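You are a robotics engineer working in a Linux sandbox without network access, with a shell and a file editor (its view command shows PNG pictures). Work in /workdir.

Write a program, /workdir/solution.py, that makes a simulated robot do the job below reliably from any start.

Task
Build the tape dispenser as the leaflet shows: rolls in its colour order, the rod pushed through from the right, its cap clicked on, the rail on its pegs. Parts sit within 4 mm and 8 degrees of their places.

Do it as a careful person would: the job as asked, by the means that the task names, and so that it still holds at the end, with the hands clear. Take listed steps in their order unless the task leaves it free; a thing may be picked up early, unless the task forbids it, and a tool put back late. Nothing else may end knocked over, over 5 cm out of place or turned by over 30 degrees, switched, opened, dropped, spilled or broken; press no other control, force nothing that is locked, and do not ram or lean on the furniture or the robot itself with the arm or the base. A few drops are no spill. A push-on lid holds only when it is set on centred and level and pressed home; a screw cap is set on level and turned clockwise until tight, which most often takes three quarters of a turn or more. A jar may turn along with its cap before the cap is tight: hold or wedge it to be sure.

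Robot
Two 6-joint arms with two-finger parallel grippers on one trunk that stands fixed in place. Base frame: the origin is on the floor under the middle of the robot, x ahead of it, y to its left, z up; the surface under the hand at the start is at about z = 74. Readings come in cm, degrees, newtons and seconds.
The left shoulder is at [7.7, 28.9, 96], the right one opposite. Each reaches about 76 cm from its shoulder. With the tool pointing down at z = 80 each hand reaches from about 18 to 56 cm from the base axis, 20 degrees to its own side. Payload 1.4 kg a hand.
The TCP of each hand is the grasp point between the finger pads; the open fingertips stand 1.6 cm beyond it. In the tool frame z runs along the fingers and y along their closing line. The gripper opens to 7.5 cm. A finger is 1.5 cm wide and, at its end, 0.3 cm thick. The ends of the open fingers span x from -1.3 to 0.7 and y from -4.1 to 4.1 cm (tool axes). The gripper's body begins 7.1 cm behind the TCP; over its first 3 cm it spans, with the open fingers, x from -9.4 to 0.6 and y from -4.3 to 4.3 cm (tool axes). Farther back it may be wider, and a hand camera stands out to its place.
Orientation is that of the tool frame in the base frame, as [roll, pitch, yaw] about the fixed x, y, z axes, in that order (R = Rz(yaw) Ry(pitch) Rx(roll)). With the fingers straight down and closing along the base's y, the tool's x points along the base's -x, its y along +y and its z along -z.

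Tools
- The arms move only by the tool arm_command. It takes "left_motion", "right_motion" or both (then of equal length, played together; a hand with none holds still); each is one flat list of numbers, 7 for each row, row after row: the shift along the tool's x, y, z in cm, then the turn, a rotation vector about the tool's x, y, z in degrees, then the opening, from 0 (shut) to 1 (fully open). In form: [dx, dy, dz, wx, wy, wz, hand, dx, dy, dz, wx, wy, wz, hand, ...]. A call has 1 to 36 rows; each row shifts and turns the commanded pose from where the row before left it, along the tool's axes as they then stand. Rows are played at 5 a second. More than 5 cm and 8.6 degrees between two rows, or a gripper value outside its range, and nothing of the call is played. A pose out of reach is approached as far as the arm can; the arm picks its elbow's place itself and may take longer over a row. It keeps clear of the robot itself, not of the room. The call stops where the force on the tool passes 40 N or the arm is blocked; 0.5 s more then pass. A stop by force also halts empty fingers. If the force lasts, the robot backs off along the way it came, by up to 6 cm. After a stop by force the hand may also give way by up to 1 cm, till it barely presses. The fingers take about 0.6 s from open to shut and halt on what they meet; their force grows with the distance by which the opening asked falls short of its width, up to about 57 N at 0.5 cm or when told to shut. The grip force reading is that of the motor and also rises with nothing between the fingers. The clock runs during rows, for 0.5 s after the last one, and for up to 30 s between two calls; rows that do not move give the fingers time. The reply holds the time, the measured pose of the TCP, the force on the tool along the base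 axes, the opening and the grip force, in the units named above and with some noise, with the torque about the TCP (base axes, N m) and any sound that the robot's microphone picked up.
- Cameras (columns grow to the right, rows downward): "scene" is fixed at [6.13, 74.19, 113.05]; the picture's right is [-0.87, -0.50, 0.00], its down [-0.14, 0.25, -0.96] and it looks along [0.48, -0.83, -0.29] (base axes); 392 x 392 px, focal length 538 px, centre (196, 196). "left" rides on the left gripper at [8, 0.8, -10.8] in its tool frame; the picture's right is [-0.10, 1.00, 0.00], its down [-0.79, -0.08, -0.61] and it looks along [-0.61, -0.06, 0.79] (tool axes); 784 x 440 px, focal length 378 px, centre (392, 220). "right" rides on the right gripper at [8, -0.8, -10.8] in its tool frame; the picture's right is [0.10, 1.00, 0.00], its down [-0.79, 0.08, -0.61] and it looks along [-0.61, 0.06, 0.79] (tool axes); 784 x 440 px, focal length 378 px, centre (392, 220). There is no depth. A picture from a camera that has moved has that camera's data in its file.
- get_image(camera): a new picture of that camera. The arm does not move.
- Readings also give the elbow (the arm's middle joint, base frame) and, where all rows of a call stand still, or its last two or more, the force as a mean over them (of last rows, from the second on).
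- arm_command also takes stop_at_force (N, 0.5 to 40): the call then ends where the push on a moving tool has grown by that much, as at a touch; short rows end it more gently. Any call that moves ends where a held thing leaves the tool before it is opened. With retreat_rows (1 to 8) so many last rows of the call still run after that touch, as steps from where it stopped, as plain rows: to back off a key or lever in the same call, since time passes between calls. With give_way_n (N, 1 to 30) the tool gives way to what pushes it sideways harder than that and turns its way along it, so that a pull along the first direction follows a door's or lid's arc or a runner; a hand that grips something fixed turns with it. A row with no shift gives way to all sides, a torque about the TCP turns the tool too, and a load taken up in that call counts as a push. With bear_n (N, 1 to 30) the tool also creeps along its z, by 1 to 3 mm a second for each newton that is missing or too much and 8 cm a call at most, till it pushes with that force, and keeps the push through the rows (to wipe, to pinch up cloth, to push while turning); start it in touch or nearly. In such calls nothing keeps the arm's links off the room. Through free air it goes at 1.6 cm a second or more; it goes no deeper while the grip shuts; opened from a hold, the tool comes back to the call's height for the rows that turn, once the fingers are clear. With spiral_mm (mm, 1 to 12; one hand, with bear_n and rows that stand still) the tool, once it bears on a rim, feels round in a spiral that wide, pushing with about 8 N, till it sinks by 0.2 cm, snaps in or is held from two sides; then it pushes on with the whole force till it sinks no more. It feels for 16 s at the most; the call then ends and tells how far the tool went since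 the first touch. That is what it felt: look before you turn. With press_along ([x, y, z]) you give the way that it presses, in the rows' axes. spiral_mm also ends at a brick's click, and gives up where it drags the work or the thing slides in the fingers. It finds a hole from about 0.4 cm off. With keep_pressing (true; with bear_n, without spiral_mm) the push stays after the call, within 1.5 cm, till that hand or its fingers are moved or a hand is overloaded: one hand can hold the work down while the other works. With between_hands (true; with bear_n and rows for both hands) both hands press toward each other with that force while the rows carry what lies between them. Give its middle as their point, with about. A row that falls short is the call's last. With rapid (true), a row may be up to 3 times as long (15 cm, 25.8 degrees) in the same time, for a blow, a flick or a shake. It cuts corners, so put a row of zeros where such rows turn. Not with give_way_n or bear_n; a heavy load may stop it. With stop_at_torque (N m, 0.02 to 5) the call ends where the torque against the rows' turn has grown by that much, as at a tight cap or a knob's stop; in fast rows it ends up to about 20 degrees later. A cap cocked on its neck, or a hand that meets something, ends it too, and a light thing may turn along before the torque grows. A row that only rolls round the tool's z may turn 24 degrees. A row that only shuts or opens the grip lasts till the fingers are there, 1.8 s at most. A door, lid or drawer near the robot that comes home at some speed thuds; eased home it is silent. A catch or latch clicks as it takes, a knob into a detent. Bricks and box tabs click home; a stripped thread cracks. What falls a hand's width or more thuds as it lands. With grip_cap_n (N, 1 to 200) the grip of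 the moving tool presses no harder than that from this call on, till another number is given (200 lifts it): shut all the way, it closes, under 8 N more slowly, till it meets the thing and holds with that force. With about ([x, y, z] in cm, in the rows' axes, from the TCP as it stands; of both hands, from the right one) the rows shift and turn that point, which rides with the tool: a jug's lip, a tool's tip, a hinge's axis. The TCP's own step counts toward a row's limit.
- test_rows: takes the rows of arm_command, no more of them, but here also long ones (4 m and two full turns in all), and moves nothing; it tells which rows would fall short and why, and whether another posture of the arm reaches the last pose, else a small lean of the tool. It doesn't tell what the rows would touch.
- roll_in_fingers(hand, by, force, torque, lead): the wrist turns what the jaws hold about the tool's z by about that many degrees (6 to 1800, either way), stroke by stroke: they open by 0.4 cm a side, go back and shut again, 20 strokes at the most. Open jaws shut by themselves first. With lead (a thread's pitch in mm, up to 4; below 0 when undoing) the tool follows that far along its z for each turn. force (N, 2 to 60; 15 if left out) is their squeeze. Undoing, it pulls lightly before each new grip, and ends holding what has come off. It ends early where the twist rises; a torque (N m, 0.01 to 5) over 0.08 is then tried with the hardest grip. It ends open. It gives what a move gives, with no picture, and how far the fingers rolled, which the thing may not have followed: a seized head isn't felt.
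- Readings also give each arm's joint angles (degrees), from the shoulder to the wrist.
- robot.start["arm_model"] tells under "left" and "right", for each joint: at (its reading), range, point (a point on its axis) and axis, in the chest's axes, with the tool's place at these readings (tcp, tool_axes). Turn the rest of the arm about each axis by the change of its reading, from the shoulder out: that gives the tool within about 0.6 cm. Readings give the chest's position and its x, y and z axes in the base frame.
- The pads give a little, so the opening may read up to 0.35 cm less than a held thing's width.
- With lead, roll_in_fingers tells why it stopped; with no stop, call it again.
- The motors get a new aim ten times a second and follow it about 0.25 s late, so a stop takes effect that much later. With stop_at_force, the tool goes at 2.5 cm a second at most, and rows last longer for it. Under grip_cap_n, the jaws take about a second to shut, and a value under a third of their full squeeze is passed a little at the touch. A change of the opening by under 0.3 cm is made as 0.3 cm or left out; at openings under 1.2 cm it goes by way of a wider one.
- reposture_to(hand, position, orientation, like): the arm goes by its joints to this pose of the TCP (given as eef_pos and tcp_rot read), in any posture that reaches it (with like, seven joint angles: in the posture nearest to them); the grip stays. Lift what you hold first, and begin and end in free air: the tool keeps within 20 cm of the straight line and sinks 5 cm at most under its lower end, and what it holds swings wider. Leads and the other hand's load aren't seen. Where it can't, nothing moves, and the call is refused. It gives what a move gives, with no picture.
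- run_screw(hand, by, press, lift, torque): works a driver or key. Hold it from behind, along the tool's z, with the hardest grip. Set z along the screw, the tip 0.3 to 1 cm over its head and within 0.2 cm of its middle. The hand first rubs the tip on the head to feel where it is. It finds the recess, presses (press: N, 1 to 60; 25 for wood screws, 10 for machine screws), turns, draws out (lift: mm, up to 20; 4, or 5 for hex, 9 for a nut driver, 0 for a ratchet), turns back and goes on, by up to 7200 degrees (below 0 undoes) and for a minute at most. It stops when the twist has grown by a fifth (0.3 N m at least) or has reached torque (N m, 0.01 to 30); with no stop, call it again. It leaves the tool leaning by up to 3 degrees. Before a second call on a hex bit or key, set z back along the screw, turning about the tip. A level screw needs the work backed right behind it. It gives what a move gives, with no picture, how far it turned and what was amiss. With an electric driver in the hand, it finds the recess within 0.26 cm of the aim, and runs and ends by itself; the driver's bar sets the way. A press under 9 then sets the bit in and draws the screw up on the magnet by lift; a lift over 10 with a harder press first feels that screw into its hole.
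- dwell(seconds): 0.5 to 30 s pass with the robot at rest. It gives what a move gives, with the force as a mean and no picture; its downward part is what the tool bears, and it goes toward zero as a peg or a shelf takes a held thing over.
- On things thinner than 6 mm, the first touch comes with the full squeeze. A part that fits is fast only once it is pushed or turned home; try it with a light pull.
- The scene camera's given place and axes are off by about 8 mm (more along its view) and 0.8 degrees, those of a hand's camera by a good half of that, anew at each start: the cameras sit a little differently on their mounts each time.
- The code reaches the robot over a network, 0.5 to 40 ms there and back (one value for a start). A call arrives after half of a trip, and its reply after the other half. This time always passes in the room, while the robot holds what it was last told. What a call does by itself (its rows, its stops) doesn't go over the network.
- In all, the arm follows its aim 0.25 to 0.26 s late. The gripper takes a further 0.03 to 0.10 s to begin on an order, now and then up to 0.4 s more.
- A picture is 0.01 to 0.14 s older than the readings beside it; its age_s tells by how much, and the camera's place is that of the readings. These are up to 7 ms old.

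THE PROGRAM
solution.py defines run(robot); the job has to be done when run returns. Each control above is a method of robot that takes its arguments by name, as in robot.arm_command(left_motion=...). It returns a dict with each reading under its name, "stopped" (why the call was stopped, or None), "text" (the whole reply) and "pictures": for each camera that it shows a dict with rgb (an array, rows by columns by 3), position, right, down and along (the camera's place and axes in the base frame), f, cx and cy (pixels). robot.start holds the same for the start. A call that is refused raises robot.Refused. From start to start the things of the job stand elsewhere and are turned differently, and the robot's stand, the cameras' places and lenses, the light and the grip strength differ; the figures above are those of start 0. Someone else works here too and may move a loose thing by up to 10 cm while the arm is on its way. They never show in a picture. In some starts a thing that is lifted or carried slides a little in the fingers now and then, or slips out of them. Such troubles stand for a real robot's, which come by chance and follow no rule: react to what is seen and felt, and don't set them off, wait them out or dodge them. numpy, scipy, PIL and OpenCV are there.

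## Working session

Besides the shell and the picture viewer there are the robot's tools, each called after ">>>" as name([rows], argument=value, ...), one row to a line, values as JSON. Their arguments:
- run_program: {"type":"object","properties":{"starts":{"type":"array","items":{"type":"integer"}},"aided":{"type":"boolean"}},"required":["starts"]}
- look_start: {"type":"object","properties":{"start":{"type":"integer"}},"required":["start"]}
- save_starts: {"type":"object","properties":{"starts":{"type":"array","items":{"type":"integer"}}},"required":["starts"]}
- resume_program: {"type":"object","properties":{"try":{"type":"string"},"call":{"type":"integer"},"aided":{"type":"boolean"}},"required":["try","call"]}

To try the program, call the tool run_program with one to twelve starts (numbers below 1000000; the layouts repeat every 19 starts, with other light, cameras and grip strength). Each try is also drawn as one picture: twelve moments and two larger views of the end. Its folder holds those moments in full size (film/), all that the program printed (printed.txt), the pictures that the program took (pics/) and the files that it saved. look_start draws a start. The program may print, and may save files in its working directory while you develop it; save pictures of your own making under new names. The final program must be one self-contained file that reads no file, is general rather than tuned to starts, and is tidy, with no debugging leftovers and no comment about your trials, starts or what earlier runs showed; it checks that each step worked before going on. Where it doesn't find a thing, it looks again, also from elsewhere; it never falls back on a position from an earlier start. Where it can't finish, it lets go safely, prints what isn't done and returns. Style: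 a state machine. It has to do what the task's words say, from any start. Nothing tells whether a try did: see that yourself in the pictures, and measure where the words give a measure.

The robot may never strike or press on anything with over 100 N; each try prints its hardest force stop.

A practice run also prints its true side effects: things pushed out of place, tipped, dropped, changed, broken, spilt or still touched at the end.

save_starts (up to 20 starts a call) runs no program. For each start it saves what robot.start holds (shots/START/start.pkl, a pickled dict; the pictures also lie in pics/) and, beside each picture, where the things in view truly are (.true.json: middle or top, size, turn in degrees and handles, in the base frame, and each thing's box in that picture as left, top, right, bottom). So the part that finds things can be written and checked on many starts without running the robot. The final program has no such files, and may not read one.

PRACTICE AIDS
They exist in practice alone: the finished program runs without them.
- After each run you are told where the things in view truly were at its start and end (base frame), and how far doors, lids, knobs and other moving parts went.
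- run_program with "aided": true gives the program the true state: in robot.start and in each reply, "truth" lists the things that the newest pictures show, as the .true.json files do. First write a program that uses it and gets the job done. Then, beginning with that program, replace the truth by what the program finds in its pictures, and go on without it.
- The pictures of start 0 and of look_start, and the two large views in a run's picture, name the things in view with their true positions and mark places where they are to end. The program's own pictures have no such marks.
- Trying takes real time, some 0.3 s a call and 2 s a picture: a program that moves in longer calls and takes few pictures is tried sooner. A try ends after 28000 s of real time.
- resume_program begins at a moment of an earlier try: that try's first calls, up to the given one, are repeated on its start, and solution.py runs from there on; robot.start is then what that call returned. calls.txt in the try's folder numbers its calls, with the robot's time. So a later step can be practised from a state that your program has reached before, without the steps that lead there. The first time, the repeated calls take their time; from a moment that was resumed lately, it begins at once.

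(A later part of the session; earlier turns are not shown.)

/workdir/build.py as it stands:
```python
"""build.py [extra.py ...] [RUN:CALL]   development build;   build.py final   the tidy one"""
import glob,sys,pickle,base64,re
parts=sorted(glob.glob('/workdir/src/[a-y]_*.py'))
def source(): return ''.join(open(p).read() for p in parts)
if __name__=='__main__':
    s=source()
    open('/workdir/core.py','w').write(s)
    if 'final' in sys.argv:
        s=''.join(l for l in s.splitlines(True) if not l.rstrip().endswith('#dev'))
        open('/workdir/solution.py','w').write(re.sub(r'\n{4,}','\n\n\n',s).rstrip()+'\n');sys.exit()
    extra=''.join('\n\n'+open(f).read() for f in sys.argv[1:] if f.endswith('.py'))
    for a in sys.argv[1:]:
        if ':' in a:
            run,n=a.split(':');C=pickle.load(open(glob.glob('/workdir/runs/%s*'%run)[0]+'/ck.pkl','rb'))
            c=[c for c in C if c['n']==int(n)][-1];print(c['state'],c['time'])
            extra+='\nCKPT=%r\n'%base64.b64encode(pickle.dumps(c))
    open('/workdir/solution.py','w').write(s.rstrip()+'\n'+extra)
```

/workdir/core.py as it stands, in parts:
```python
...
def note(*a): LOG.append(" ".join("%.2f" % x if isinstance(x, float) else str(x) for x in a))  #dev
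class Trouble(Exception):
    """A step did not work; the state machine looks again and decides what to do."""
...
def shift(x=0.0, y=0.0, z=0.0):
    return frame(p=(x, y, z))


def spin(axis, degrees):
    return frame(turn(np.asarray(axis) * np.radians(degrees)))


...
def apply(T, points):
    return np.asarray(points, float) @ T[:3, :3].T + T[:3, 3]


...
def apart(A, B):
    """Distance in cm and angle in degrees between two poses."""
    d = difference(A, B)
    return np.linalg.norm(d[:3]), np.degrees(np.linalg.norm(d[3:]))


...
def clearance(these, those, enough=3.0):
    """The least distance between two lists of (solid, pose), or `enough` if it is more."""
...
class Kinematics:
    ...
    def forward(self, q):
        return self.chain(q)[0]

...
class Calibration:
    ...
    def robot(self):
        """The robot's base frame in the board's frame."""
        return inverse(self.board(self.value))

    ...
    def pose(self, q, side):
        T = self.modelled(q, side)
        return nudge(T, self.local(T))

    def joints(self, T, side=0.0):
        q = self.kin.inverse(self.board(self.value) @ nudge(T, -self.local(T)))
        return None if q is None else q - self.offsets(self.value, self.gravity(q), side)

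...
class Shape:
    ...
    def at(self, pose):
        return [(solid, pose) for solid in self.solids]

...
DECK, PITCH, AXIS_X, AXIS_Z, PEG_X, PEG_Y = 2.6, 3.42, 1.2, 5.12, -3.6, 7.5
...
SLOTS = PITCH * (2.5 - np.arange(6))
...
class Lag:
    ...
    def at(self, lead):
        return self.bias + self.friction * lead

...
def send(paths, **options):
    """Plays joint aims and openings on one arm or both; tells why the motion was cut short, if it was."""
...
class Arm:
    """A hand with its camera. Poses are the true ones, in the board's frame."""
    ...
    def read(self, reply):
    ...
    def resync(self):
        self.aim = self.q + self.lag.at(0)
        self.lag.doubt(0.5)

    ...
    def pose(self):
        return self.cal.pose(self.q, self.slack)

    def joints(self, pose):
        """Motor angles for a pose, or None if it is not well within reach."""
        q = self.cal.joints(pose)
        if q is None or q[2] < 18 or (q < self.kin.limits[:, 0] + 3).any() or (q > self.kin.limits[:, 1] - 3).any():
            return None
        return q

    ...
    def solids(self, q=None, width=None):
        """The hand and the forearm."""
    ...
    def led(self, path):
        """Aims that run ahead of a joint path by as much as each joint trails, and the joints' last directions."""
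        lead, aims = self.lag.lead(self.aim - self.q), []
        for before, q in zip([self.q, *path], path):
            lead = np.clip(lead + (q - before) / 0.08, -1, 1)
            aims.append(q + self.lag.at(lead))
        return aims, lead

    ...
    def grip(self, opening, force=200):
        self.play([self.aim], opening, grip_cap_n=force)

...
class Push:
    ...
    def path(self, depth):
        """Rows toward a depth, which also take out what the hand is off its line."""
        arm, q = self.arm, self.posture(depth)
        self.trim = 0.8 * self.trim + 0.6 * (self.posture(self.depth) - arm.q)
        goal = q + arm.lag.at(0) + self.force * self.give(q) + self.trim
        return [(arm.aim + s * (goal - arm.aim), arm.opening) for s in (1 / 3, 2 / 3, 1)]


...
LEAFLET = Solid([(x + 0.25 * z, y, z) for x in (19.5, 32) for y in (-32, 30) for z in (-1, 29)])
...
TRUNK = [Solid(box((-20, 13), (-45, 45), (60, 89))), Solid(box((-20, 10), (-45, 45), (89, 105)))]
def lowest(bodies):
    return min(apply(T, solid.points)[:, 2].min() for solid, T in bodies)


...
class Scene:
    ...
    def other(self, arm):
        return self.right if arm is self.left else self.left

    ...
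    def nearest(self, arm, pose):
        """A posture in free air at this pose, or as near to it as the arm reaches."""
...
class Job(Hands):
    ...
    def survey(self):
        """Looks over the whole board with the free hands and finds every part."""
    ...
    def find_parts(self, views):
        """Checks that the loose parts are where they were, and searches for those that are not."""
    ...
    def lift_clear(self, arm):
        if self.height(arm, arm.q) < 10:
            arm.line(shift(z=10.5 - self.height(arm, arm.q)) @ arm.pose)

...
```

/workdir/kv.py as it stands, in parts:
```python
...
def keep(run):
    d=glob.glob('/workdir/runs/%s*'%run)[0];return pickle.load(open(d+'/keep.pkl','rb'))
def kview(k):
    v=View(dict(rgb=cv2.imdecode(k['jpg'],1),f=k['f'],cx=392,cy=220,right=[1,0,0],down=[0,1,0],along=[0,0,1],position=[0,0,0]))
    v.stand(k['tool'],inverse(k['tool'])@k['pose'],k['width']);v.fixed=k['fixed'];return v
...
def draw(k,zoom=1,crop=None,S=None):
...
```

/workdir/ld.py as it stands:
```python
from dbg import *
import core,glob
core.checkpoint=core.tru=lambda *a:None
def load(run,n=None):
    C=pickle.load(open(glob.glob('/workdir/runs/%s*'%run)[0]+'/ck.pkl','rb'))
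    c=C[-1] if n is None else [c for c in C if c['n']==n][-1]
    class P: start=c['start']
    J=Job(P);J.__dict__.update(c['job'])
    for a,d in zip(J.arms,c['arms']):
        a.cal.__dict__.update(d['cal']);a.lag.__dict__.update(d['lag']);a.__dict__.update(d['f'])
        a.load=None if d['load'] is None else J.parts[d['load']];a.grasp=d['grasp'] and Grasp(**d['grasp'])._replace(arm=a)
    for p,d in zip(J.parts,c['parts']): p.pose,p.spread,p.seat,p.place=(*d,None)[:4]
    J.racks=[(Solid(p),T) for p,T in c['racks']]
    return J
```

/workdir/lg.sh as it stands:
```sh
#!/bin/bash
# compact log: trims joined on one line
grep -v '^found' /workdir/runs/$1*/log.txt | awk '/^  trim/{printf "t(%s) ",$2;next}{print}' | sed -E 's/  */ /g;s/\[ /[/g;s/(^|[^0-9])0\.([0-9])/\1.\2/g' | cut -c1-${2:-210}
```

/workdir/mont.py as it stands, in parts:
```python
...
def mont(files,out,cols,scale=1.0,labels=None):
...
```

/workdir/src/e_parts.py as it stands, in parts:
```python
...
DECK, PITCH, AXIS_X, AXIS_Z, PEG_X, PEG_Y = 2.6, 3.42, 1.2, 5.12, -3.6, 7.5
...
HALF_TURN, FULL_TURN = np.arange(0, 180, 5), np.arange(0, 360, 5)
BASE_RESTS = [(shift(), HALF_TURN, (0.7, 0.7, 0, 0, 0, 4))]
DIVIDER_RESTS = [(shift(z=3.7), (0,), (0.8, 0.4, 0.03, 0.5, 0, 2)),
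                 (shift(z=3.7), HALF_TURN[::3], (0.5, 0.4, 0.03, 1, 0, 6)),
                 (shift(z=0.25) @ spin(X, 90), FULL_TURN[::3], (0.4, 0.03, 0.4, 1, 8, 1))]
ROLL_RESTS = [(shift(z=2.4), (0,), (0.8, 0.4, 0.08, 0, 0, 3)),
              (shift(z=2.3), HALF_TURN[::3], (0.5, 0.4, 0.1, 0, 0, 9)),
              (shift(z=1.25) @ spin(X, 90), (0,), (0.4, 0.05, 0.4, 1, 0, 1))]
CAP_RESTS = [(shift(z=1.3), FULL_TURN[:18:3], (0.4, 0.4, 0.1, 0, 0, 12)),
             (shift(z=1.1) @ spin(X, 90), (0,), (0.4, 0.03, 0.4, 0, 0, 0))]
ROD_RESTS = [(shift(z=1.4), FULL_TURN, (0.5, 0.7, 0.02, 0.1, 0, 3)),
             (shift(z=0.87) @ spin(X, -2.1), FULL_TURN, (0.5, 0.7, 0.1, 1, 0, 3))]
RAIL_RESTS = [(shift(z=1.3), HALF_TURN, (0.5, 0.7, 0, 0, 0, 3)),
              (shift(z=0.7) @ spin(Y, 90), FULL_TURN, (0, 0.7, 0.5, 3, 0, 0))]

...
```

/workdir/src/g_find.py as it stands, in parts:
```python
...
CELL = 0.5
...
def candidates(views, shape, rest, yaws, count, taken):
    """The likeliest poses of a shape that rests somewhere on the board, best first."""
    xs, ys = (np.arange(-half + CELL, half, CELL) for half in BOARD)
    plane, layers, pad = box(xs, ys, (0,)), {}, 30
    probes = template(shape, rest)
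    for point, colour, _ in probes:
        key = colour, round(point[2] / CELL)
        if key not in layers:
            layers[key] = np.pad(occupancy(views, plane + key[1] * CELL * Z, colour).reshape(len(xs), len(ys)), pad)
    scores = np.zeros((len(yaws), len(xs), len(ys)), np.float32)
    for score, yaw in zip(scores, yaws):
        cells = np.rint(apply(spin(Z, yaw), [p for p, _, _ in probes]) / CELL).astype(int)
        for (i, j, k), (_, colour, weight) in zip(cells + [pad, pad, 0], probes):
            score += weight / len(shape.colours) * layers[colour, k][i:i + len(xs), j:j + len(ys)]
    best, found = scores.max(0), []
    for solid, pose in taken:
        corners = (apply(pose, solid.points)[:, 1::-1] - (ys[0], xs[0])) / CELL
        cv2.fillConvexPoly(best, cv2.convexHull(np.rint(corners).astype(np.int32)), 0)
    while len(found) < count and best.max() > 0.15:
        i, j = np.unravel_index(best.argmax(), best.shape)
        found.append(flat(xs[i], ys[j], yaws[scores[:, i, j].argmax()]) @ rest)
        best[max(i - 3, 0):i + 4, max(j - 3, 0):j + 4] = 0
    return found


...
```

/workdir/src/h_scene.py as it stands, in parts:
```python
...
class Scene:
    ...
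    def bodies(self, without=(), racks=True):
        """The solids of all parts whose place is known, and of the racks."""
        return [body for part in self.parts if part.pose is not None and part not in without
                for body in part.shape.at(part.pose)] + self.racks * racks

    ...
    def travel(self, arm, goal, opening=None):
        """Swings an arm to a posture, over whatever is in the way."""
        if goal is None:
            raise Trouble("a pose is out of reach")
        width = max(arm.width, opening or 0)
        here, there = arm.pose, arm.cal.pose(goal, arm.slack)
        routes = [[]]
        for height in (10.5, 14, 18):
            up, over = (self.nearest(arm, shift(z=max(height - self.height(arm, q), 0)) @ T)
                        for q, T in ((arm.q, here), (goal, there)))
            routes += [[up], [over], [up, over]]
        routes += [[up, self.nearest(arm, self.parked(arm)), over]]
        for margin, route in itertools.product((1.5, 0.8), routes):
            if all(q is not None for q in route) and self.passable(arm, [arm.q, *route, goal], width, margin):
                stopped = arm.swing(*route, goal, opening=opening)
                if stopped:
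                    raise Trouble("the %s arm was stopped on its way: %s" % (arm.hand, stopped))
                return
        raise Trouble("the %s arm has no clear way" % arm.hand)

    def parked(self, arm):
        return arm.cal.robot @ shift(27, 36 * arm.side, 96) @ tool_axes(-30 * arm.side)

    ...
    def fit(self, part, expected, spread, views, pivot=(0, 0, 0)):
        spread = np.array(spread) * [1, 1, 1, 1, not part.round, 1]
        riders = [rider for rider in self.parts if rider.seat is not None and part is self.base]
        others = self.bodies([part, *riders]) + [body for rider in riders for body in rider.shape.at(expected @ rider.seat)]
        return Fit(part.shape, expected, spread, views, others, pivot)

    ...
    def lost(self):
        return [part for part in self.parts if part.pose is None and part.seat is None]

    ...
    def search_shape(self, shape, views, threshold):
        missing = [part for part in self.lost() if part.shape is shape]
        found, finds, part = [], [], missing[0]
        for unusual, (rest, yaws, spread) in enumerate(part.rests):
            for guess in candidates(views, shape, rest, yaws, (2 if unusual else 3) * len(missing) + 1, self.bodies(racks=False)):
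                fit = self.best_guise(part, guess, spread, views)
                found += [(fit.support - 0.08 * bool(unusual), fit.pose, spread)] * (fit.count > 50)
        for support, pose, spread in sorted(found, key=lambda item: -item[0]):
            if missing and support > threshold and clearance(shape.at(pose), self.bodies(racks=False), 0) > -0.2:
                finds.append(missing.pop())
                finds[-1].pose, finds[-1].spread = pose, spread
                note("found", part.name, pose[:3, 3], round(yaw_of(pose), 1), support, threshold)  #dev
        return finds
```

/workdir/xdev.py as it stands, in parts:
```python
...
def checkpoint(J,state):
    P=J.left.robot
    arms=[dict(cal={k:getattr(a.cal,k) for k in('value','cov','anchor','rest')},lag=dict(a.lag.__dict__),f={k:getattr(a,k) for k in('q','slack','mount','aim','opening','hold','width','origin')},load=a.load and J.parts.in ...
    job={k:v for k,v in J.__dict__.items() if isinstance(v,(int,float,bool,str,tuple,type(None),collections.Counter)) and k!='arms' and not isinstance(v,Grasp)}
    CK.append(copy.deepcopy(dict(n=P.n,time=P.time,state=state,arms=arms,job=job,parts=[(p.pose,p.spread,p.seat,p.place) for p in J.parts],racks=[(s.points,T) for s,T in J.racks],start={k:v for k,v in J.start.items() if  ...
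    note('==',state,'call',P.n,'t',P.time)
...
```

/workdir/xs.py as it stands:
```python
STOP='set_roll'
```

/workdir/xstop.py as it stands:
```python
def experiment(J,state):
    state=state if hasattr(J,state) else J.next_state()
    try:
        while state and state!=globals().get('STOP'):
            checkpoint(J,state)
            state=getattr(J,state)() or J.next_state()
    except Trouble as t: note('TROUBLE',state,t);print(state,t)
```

```bash
cd /workdir; cat > why.py <<'E'
from ld import *
def explain(J,arm,goal,margin=0.8):
    self=J;width=arm.width
    here, there = arm.pose, arm.cal.pose(goal, arm.slack)
    def near(q):
        T=arm.cal.pose(q,arm.slack);*hand,fore=arm.solids(q,width);hand+=arm.load.shape.at(T@arm.hold) if arm.load else []
        L=[(p.name,clearance(hand+[fore],p.shape.at(p.pose))) for p in J.parts if p is not arm.load and p.pose is not None]
        L+=[('rack',clearance(hand,J.racks)),('leaf',clearance(hand+[fore],[(LEAFLET,np.eye(4))])),('other',clearance(hand+[fore],J.other(arm).solids(),9)-2),('trunk',clearance(hand,[(s,arm.cal.robot) for s in TRUNK],9)-1.5),('low',lowest(hand))]
        return [(n,round(float(c),1)) for n,c in L if c<2]
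    print('here',here[:3,3],arm.q,near(arm.q),'\nthere',there[:3,3],goal,near(goal))
    def why(route):
        ends = [(arm.kin.forward(q)[:3, 3], self.room(arm, q, width), self.height(arm, q)) for q in (route[0], route[-1])]
        for n,(a, b) in enumerate(zip(route, route[1:])):
            far, angle = apart(arm.kin.forward(a), arm.kin.forward(b))
            for s in np.linspace(0, 1, int(far / 1.5 + angle / 6) + 3)[1:]:
                q, need, high = a + s * (b - a), margin, 9.5
                for tip, room, height in ends:
                    away = arm.kin.forward(q)[:3, 3] - tip
                    need = min(need, room - 0.25 + 0.15 * np.linalg.norm(away))
                    high = min(high, height - 2.5 + np.linalg.norm(away[:2]))
                if self.height(arm, q) < high or self.room(arm, q, width, enough=need + 0.1) < need:
                    print('  fail leg',n,round(s,2),arm.cal.pose(q,0)[:3,3],'h %.1f/%.1f'%(self.height(arm,q),high),'need %.1f'%need,near(q));return
        print('  ok')
    for height in (10.5, 14, 18):
        up, over = (self.nearest(arm, shift(z=max(height - self.height(arm, q), 0)) @ T) for q, T in ((arm.q, here), (goal, there)))
        print(height,[None if q is None else arm.cal.pose(q,0)[:3,3] for q in (up,over)])
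        if up is not None and over is not None: why([arm.q,up,over,goal])
E
cat > t2.py <<'E'
from why import *
J=load('051');arm=J.left
explain(J,arm,arm.joints(J.base.pose@shift(AXIS_X,SLOTS[0],AXIS_Z+3.6)@arm.grasp.tool))
E
python3 t2.py
```

```text
here [ 0.72 12.5   3.84] [ 22.2   52.78  92.37  67.31 104.72 -20.65] [('base', 1.5)] 
there [ 7.07 -1.02 10.66] [ 13.03  20.86 116.64  29.34  38.08 -78.78] [('base', 1.0)]
10.5 [array([ 0.69, 12.5 , 12.28]), array([ 7.05, -1.02, 16.26])]
  fail leg 1 0.45 [ 2.21  6.74 10.61] h 5.0/5.8 need 0.8 []
14 [None, array([ 7.05, -1.02, 19.76])]
18 [None, array([ 7.05, -1.02, 23.76])]
```

```bash
cd /workdir; python3 - <<'E'
s=open('src/h_scene.py').read()
old=s[s.index('        routes = [[]]\n'):s.index('            if all(q is not None for q in route) and self.passable')]
new='''        routes, detours = [[]], []
        for height in (10.5, 14, 18):
            up, over = (self.nearest(arm, shift(z=max(height - self.height(arm, q), 0)) @ T)
                        for q, T in ((arm.q, here), (goal, there)))
            routes += [[up], [over], [up, over]]
            if up is not None and over is not None:
                halfway = shift(z=7) @ arm.cal.pose((up + over) / 2, arm.slack)
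                detours += [[up, self.nearest(arm, pose), over] for pose in (halfway, self.parked(arm))]
        for margin, route in itertools.product((1.5, 0.8), routes + detours):
'''
s=s.replace(old,new)
open('src/h_scene.py','w').write(s)
E
python3 build.py xdev.py xstop.py xs.py 051_start40:290; sed -i "s/state=state if hasattr(J,state) else J.next_state()/state=state if hasattr(J,state) else J.next_state()/" xstop.py
```

```text
end 650.5
```

>>> resume_program(try="051_start40", call=290)

```text
start 40: the program ran to its end; ended at 675 s after 13 calls; force stops 0; side effects: none; picture: runs/052_start40/film.png
truly, at the start (base frame, cm): dispenser base middle [42.5, 16.4, 76.8], turned -110.0 degrees; divider middle [40.0, 52.1, 78.5], turned -90.0 degrees; divider middle [40.0, 48.1, 78.5], turned -90.0 degrees; divider middle [40.0, 44.1, 78.5], turned -90.0 degrees; divider middle [40.0, 40.1, 78.5], turned -90.0 degrees; divider middle [40.0, 36.1, 78.5], turned -90.0 degrees; divider middle [40.0, 32.1, 78.5], turned -90.0 degrees; washi tape middle [26.4, -13.6, 77.2], turned -180.0 degrees; washi tape middle [26.4, -24.8, 77.2], turned -180.0 degrees; washi tape middle [26.4, -2.4, 77.2], turned -180.0 degrees; washi tape middle [26.4, -19.2, 77.2], turned -180.0 degrees; washi tape middle [26.4, -8.0, 77.2], turned -180.0 degrees; dispenser rod middle [44.4, -13.2, 76.2], turned -98.0 degrees; front rail middle [26.1, 11.8, 76.3], turned 60.0 degrees; end cap middle [27.0, 36.1, 76.2], turned -90.0 degrees; blue project board middle [32.0, 13.6, 75.1], turned -90.0 degrees
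truly, at the end (base frame, cm): dispenser base middle [37.0, 2.7, 76.8], turned -95.0 degrees; divider middle [38.8, 11.1, 80.0], turned 85.0 degrees; divider middle [38.5, 7.6, 80.0], turned 85.0 degrees; divider middle [38.3, 4.5, 80.0], turned 85.0 degrees; divider middle [38.0, 0.8, 80.0], turned 85.0 degrees; divider middle [37.7, -2.5, 80.0], turned 85.0 degrees; divider middle [37.4, -5.9, 80.0], turned 85.0 degrees; washi tape middle [26.4, -13.6, 77.2], turned 0.0 degrees; washi tape middle [26.4, -24.8, 77.2], turned 0.0 degrees; washi tape middle [26.4, -2.4, 77.2], turned 0.0 degrees; washi tape middle [26.4, -19.2, 77.2], turned 0.0 degrees; washi tape middle [26.4, -8.0, 77.2], turned 0.0 degrees; dispenser rod middle [44.4, -13.2, 76.2], turned -106.0 degrees; front rail middle [26.1, 11.8, 76.3], turned 60.0 degrees; end cap middle [27.0, 36.1, 76.2], turned -90.0 degrees; blue project board middle [32.0, 13.6, 75.1], turned -90.0 degrees
```

```bash
cd /workdir; ./lg.sh 052 200; python3 kv.py 052 2 1 0 1 2 -1
```

```text
== set_divider call 290 t 650.50
look 0 left True [-.09 -.16 .11] 659.50
hold [.02 -.05 -0. .38 -.15 -.31] .96 156 [.03 .07 .03 .95 .27 .85]
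track [-.06 0. .19] 1.00 48 .7/1.00 .0/.00 .0/.00 .0/.00 .0/.00
poise [-.26 -.33 .76 -.23 -.33 .76 -.26 -.43 .72 -.23 -.42 .72]
t(2.56) t(1.65) t(2.13) t(.96) look 1 left True [.05 .03 .08] 668.80
hold [.01 .01 0. -.11 -.02 .04] .97 156 [.03 .08 .03 1. .27 .8 ]
track [0. .14 -.1 ] .93 70 .0/.00 .0/.00 .0/.00 .0/.00 .0/.00
poise [.06 .03 .07 .06 .02 .07 .06 .06 .06 .06 .04 .06]
guided [.04 -.11 .23 -.38 -.22 -.03] None
look 2 left True [.02 -.01 .01] 674.80
track [.02 -0. -.08] 1.00 30 .1/1.00 -2.5/.95 -1.8/.98 1.5/.79 -.5/1.00
seated divider [-.04 -.05 .06 .98 -.08 .02] .96 113
== end call 303 t 674.80
```

```bash
cd /workdir; for s in 52 43; do grep -E '^==' runs/050_start$s/log.txt | awk '{printf "%s:%s ",$2,$4}'; echo; done; cat > xdrop.py <<'E'
class Dropped(Exception): pass
def arm_dropper(J,rng,which,stop=False):
    """practice only: opens the hand part-way through the first swing with each listed part"""
    follow=Arm.follow;done=[]
    def f(arm,path,opening=None,free=True,**o):
        p=arm.load
        if p is not None and p.seat is None and p not in done and which(p) and len(path)>12 and apart(arm.kin.forward(path[0]),arm.kin.forward(path[-1]))[0]>6:
            done.append(p);n=int(len(path)*rng.uniform(.15,.95));aims,_=arm.led(path)
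            send({arm:[(a,arm.opening if i<n-2 else min(arm.grasp.width+1.5,7.5)) for i,a in enumerate(aims[:n+2])]});arm.resync()
            note('DROP',p.name,n/len(path),arm.pose[:3,3])
            arm.width=0
            if stop: raise Dropped
            raise Trouble('dropped')
        return follow(arm,path,opening,free,**o)
    Arm.follow=f
def landed(J):
    T={}
    for a in J.arms:
        for x in a.robot.get_image(camera=a.hand).get('truth',[])+a.robot.get_image(camera='scene').get('truth',[]): T[tuple(x['centre'])]=x
    for x in T.values():
        if x['name'] in('divider','washi tape','end cap','front rail','dispenser rod'): note('AT',x['name'],apply(J.left.cal.robot,x['centre']),x['yaw'],x.get('tilt'))
E
cat > xland.py <<'E'
def experiment(J,state):
    arm_dropper(J,np.random.default_rng(SEED),lambda p:True,True)
    for st,parts in(('set_divider',J.dividers),('set_roll',J.rolls)):
        for i in range(len(parts)):
            if all(p.seat is not None for p in parts): break
            try: getattr(J,st)()
            except Dropped:
                a=[a for a in J.arms if a.load][0];p=a.load;a.load=None;a.grip(0);J.lift_clear(a)
                p.seat=shift(AXIS_X,SLOTS[5-sum(d.seat is not None for d in parts)],AXIS_Z) if st=='set_divider' else shift(AXIS_X,0,AXIS_Z)
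                p.place=p.seat;p.pose=J.base.pose@p.seat;gone.append(p)
            except Trouble as t: note('TROUBLE',t);break
    for p in gone: p.seat=p.pose=None
    checkpoint(J,'survey')
    try: J.survey()
    except Trouble as t: note('TROUBLE',t)
    landed(J)
gone=[]
E
echo "SEED=1" > xs.py; python3 build.py xdev.py xdrop.py xland.py xs.py 050_start52:$(grep '== set_divider' runs/050_start52/log.txt | sed -n 3p | awk '{print $4}')
```

```text
get_bearings:0 survey:4 read_leaflet:20 place_base:23 place_base:36 place_base:52 set_divider:52 set_divider:73 set_divider:88 set_divider:105 set_divider:123 set_divider:138 set_roll:155 set_roll:172 set_roll:189 set_roll:205 set_roll:222 take_rod:239 aim_rod:264 push_rod:289 push_rod:305 push_rod:319 push_rod:339 push_rod:361 home_rod:383 set_cap:421 click_cap:455 inspect:471 set_rail:511 inspect:555 end:559 
get_bearings:0 survey:4 read_leaflet:20 place_base:23 place_base:35 place_base:51 set_divider:51 set_divider:69 set_divider:97 set_divider:120 set_divider:143 set_divider:171 set_roll:199 set_roll:217 set_roll:234 set_roll:252 set_roll:270 take_rod:287 aim_rod:312 push_rod:335 push_rod:350 push_rod:363 push_rod:383 push_rod:405 home_rod:426 set_cap:461 click_cap:484 inspect:500 set_rail:520 inspect:563 end:567 
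set_divider 191.4
```

>>> resume_program(try="050_start52", call=88, aided=true)

```text
start 52: the program ran to its end; ended at 436 s after 118 calls; force stops 0; side effects: none; picture: runs/053_start52/film.png
truly, at the start (base frame, cm): dispenser base middle [43.4, -3.4, 76.8], turned 103.0 degrees; divider middle [40.6, 30.1, 78.5], turned -90.0 degrees; divider middle [40.6, 26.1, 78.5], turned -90.0 degrees; divider middle [40.6, 22.1, 78.5], turned -90.0 degrees; divider middle [40.6, 18.1, 78.5], turned -90.0 degrees; divider middle [40.6, 14.1, 78.5], turned -90.0 degrees; divider middle [40.6, 10.1, 78.5], turned -90.0 degrees; washi tape middle [27.1, -35.6, 77.2], turned -178.0 degrees; washi tape middle [27.1, -46.8, 77.2], turned -178.0 degrees; washi tape middle [27.1, -24.4, 77.2], turned -178.0 degrees; washi tape middle [27.1, -41.2, 77.2], turned -178.0 degrees; washi tape middle [27.1, -30.0, 77.2], turned -178.0 degrees; dispenser rod middle [45.1, -35.1, 76.2], turned -98.0 degrees; front rail middle [24.5, -2.9, 76.3], turned 66.0 degrees; end cap middle [27.6, 14.1, 76.2], turned -90.0 degrees; blue project board middle [32.6, -8.4, 75.1], turned -90.0 degrees
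truly, at the end (base frame, cm): dispenser base middle [29.9, 0.2, 76.8], turned -94.0 degrees; divider middle [31.6, 8.3, 80.6], turned -94.0 degrees; divider middle [40.1, 26.5, 78.5], turned -90.0 degrees; divider middle [29.3, -0.8, 78.8], turned 176.0 degrees; divider middle [39.5, 17.8, 76.0], turned 155.0 degrees; divider middle [30.7, -4.9, 80.0], turned -94.0 degrees; divider middle [30.4, -8.3, 80.0], turned -94.0 degrees; washi tape middle [36.9, -16.3, 76.0], turned -72.0 degrees; washi tape middle [39.9, -4.3, 77.0], turned -110.0 degrees; washi tape middle [41.3, -0.1, 76.0], turned -102.0 degrees; washi tape middle [31.7, -39.1, 76.0], turned 69.0 degrees; washi tape middle [27.1, -29.5, 77.2], turned 0.0 degrees; dispenser rod middle [45.1, -35.1, 76.2], turned -119.0 degrees; front rail middle [21.0, 13.7, 76.3], turned 91.0 degrees; end cap middle [27.6, 14.1, 76.2], turned -90.0 degrees; blue project board middle [32.6, -8.4, 75.1], turned -90.0 degrees
```

```bash
cd /workdir; grep -E 'DROP|AT|TROUBLE|found' runs/053*/log.txt | sed -E 's/  */ /g'; cat runs/053*/printed.txt | tail -5; python3 - <<'E'
from kv import *
K=keep('053');n=9
mont([Image.fromarray(kview(K[i]).raw.astype(np.uint8)) for i in (n+1,n+2,n+3,n+5,n+6,n+7)],'/workdir/v/a.png',2,1,range(6))
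E
```

```text
DROP divider 0.52 [ 2.81 13.31 15.97]
DROP divider 0.87 [-1.17 10.68 11.26]
DROP divider 0.26 [ 7.82 33.71 16.4 ]
DROP divider 0.86 [-0.66 17.16 11.03]
DROP purple roll 0.38 [ -3.27 -18.07 18.67]
DROP blue roll 0.48 [ 1.62 -17.36 18.42]
DROP green roll 0.80 [-1.61 6.79 19.51]
DROP yellow roll 0.48 [ 5.74 -19.7 18.65]
DROP pink roll 0.58 [ 4.83 -3.35 19.85]
found pink roll [ 4.24 -7.98 1.28] 163.70 0.78 0.75
found yellow roll [7.29 4.07 2.22] 70.60 0.77 0.75
found green roll [8.61 8.24 1.27] 112.60 0.89 0.75
found blue roll [ -0.99 -30.78 1.28] 96.70 0.86 0.75
found purple roll [ -5.52 -21.09 2.43] -0.10 0.95 0.75
found divider [ 7.49 34.85 3.68] 0.10 0.71 0.62
found divider [ 7.65 26.03 0.26] 90.90 0.54 0.50
TROUBLE the divider is not to be seen
AT divider [-2.1 15.95 5.82] -94.00 16
AT divider [ 6.79 33.96 3.72] -90.00 7
AT divider [-4.59 6.9 4.02] 176.00 90
AT divider [ 6. 25.28 1.22] 155.00 90
AT divider [-3.28 2.77 5.22] -94.00 0
AT divider [-3.65 -0.62 5.22] -94.00 0
AT washi tape [ 2.67 -8.76 1.22] -72.00 0
AT washi tape [5.93 3.17 2.22] -110.00 90
AT washi tape [7.42 7.34 1.22] -102.00 180
AT washi tape [ -3.01 -31.44 1.22] 69.00 180
AT washi tape [ -7.41 -21.75 2.42] 0.00 90
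AT dispenser rod [ 10.47 -27.73 1.42] -119.00 90
AT front rail [-12.58 21.57 1.52] 91.00 0
AT end cap [-5.97 21.83 1.42] -90.00 89
```

View /workdir/v/a.png

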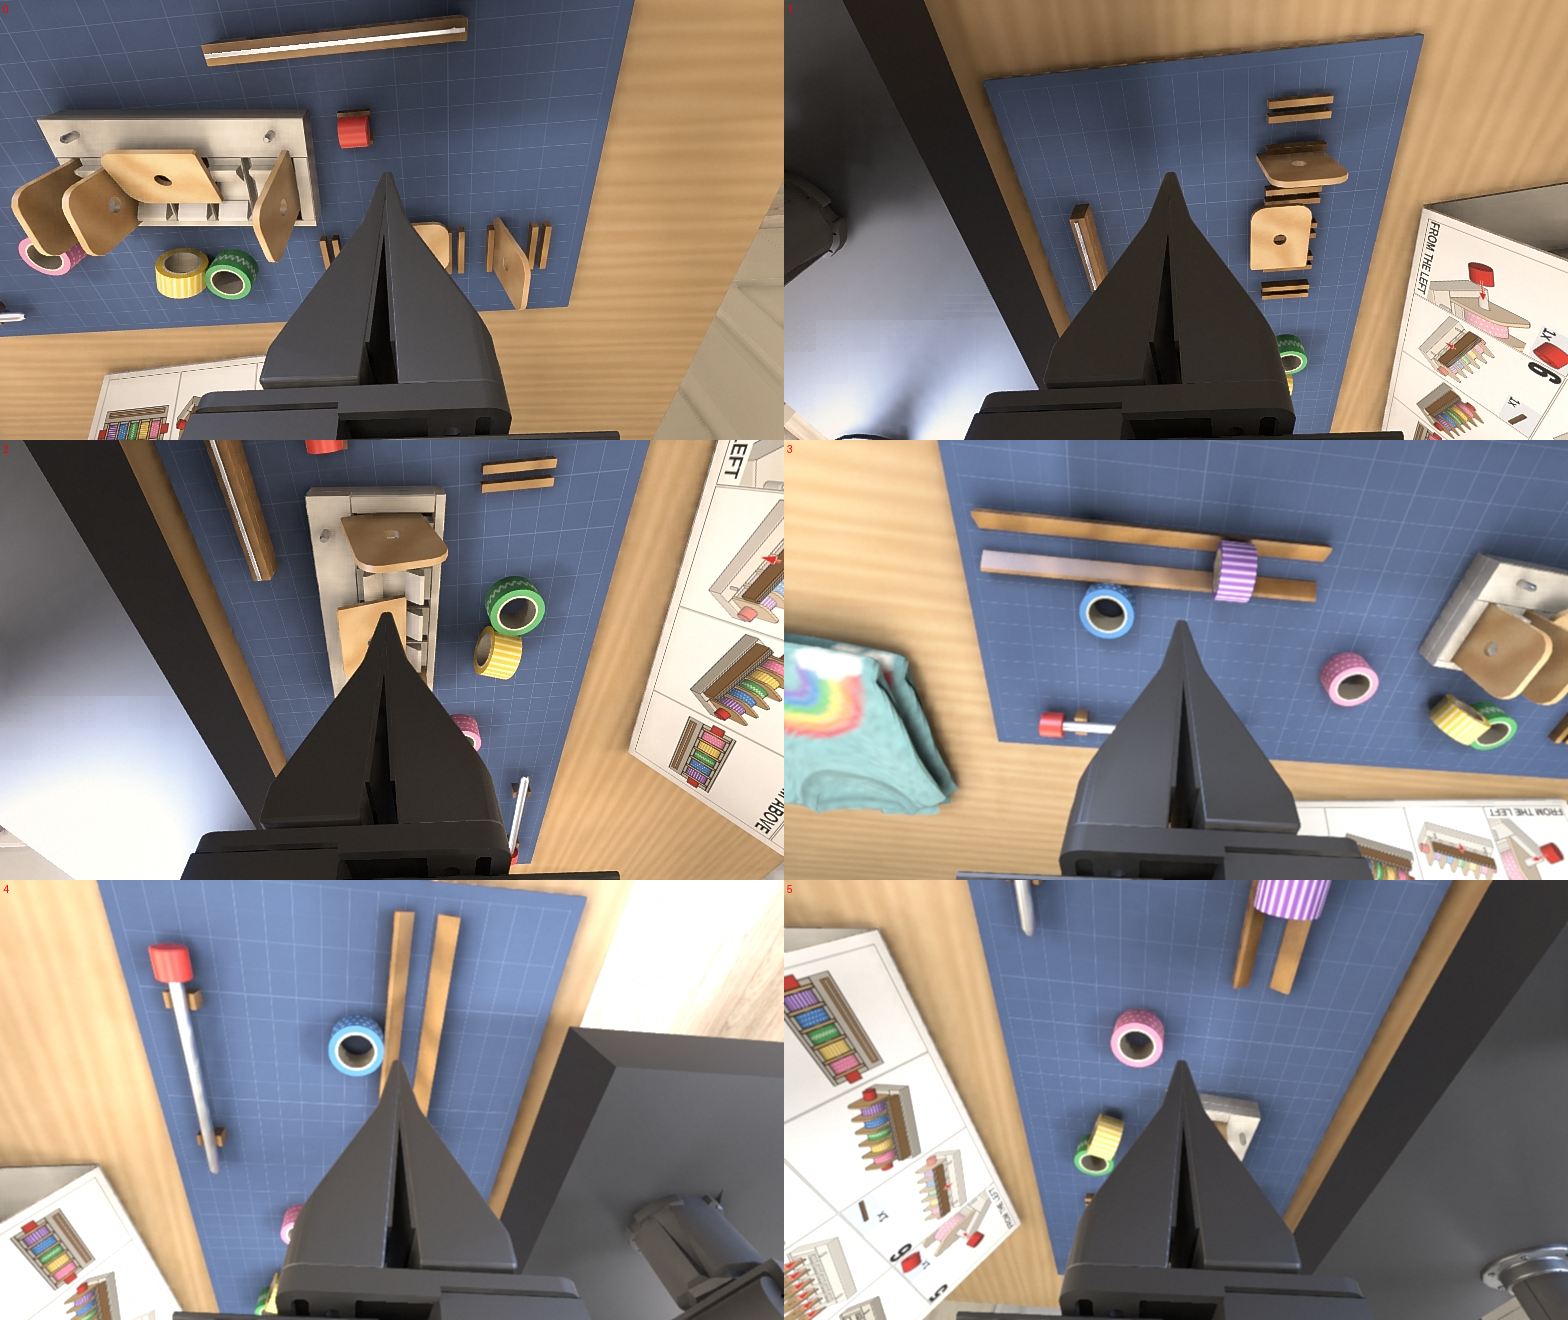

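```bash
cd /workdir; python3 - <<'E'
s=open('src/e_parts.py').read()
old=s[s.index('DIVIDER_RESTS = ['):s.index('CAP_RESTS = [')]
new='''DIVIDER_RESTS = [(shift(z=3.7), (0,), (0.8, 0.4, 0.03, 0.5, 0, 2)),
                 (shift(z=3.7), HALF_TURN[::3], (0.5, 0.4, 0.05, 5, 0, 6)),
                 (shift(z=0.25) @ spin(X, 90), FULL_TURN[::3], (0.4, 0.01, 0.4, 0.2, 8, 0.2)),
                 (shift(z=1.0) @ spin(X, 90), FULL_TURN[::3], (0.4, 0.4, 0.4, 6, 8, 6)),
                 (shift(z=4.0) @ spin(X, 90), FULL_TURN[::3], (0.4, 0.4, 0.4, 8, 8, 8)),
                 (shift(z=5.7), HALF_TURN[::3], (0.5, 0.5, 0.5, 12, 3, 6))]
ROLL_RESTS = [(shift(z=2.4), (0,), (0.8, 0.4, 0.08, 0, 0, 3)),
              (shift(z=2.25), HALF_TURN[::3], (0.5, 0.4, 0.1, 0, 0, 9)),
              (shift(z=1.25) @ spin(X, 90), (0,), (0.4, 0.05, 0.4, 1, 0, 1)),
              (shift(z=2.2) @ spin(X, 90), (0,), (0.4, 0.5, 0.4, 15, 0, 15)),
              (shift(z=10.1) @ spin(X, 90), (0,), (0.4, 0.3, 0.4, 8, 0, 8))]
'''
s=s.replace(old,new)
open('src/e_parts.py','w').write(s)
s=open('src/g_find.py').read()
s=s.replace('''    for solid, pose in taken:
        corners = (apply(pose, solid.points)[:, 1::-1] - (ys[0], xs[0])) / CELL
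        cv2.fillConvexPoly(best, cv2.convexHull(np.rint(corners).astype(np.int32)), 0)
''','''    for points in (apply(pose, solid.points) for solid, pose in taken):
        if points[:, 2].max() > rest[2, 3] + 0.2:
            cv2.fillConvexPoly(best, cv2.convexHull(np.rint((points[:, 1::-1] - (ys[0], xs[0])) / CELL).astype(np.int32)), 0)
''')
open('src/g_find.py','w').write(s)
s=open('src/h_scene.py').read()
s=s.replace('''            if missing and support > threshold and clearance(shape.at(pose), self.bodies(racks=False), 0) > -0.2:
''','''            others = self.bodies([self.base] * int(pose[2, 3] > DECK + 1.2), racks=False)
            if missing and support > threshold and clearance(shape.at(pose), others, 0) > -0.25:
''')
open('src/h_scene.py','w').write(s)
E
python3 build.py xdev.py; cat > t2.py <<'E'
from ld import *
from kv import keep,kview,draw
import time
C=pickle.load(open('runs/053_start52/ck.pkl','rb'));n=[c['n'] for c in C if c['state']=='survey'][-1];print(n)
J=load('053',n);K=keep('053');V=[kview(k) for k in K[9:17] if k['fixed']];print(len(K),len(V))
t=time.time();J.find_parts(V);print(time.time()-t,[p.name for p in J.lost()])
print('\n'.join(l for l in core.LOG if l.startswith('found')))
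for p in J.dividers:
    if p.pose is not None: print(p.pose[:3,3],p.pose[2,:3],J.fit(p,p.pose,np.array(p.spread)/3,V).support)
mont([draw(K[i],S=J) for i in (10,11,12,9)],'v/a.png',2,1,range(4))
E
python3 t2.py
```

```text
165
26 8
7.20993709564209 ['pink roll']
found yellow roll [7.29 4.07 2.22] 70.50 0.78 0.75
found green roll [8.61 8.23 1.3 ] -123.30 0.90 0.75
found blue roll [ -0.99 -30.78   1.28] 60.10 0.87 0.75
found purple roll [ -5.51 -21.1    2.42] -0.00 0.96 0.75
found divider [-3.28  7.51  4.09] -91.50 0.88 0.75
found divider [-0.99 16.64  5.72] -4.60 0.86 0.75
found divider [ 7.45 34.89  3.66] 0.00 0.85 0.75
found divider [ 6.92 26.1   1.22] -158.80 0.78 0.75
[ 6.92 26.1   1.22] [-0.01  1.   -0.01] 0.8583106267029973
[ 7.45 34.89  3.66] [-0.   -0.13  0.99] 0.9233128834355828
[-0.99 16.64  5.71] [-0.23  0.09  0.97] 0.9222222222222223
[-3.35  7.49  3.92] [-0.38  0.92  0.  ] 0.9790697674418605
[-1.96  3.4   5.15] [-0.   -0.01  1.  ] 0.972972972972973
[-2.25 -0.06  5.09] [0. 0. 1.] 0.9111111111111111
```

View /workdir/v/a.png

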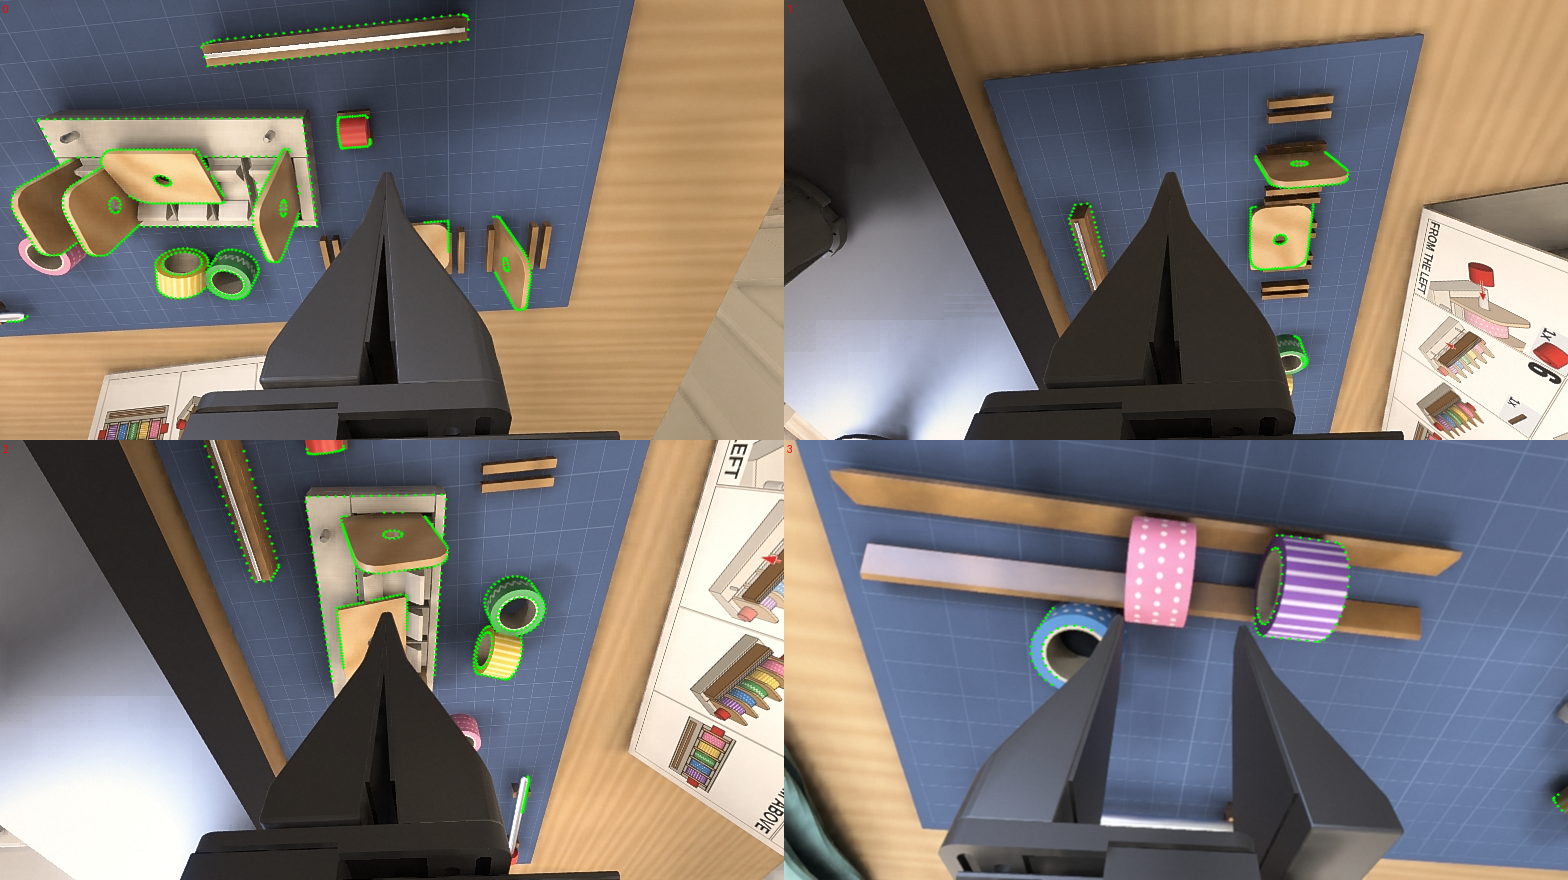

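```bash
cd /workdir && ls && wc -l src/* && cat build.py && cat xs.py && ls runs 2>/dev/null | tail -20
```

```text
build.py
core.py
dbg.py
dims.py
e1.py
fake.py
fit1.py
fl.sh
grid.py
kin.py
kv.py
ld.py
lg.sh
lib0.py
lib1.py
meas.py
mont.py
p11.py
pics
plot.py
prep.py
prep2.py
runs
shots
slides.py
solution.py
src
src_bak1
start0
t1.py
t10.py
t11.py
t12.py
t13.py
t14.py
t15.py
t16.py
t17.py
t18.py
t19.py
t2.py
t20.py
t21.py
t22.py
t23.py
t24.py
t25.py
t26.py
t27.py
t28.py
t29.py
t3.py
t30.py
t31.py
t32.py
t33.py
t34.py
t35.py
t36.py
t37.py
t38.py
t39.py
t4.py
t40.py
t41.py
t42.py
t43.py
t44.py
t45.py
t46.py
t47.py
t48.py
t5.py
t6.py
t7.py
t8.py
t9.py
v
why.py
x1.py
x10.py
x2.py
x3.py
x4.py
x5.py
x6.py
x7.py
x8.py
x9.py
xdev.py
xdrop.py
xland.py
xs.py
xstop.py
   189 src/a_head.py
   151 src/b_kin.py
   235 src/c_view.py
   165 src/d_fit.py
   125 src/e_parts.py
   319 src/f_arm.py
    80 src/g_find.py
   180 src/h_scene.py
   291 src/i_hands.py
   447 src/j_job.py
  2182 total
"""build.py [extra.py ...] [RUN:CALL]   development build;   build.py final   the tidy one"""
import glob,sys,pickle,base64,re
parts=sorted(glob.glob('/workdir/src/[a-y]_*.py'))
def source(): return ''.join(open(p).read() for p in parts)
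if __name__=='__main__':
    s=source()
    open('/workdir/core.py','w').write(s)
    if 'final' in sys.argv:
        s=''.join(l for l in s.splitlines(True) if not l.rstrip().endswith('#dev'))
        open('/workdir/solution.py','w').write(re.sub(r'\n{4,}','\n\n\n',s).rstrip()+'\n');sys.exit()
    extra=''.join('\n\n'+open(f).read() for f in sys.argv[1:] if f.endswith('.py'))
    for a in sys.argv[1:]:
        if ':' in a:
            run,n=a.split(':');C=pickle.load(open(glob.glob('/workdir/runs/%s*'%run)[0]+'/ck.pkl','rb'))
            c=[c for c in C if c['n']==int(n)][-1];print(c['state'],c['time'])
            extra+='\nCKPT=%r\n'%base64.b64encode(pickle.dumps(c))
    open('/workdir/solution.py','w').write(s.rstrip()+'\n'+extra)
SEED=1
040_start0
041_start0
042_start0
043_start0
044_start0
045_start0
046_start0
047_start0
048_start0
049_start21
049_start24
049_start33
049_start36
050_start40
050_start43
050_start51
050_start52
051_start40
052_start40
053_start52
```

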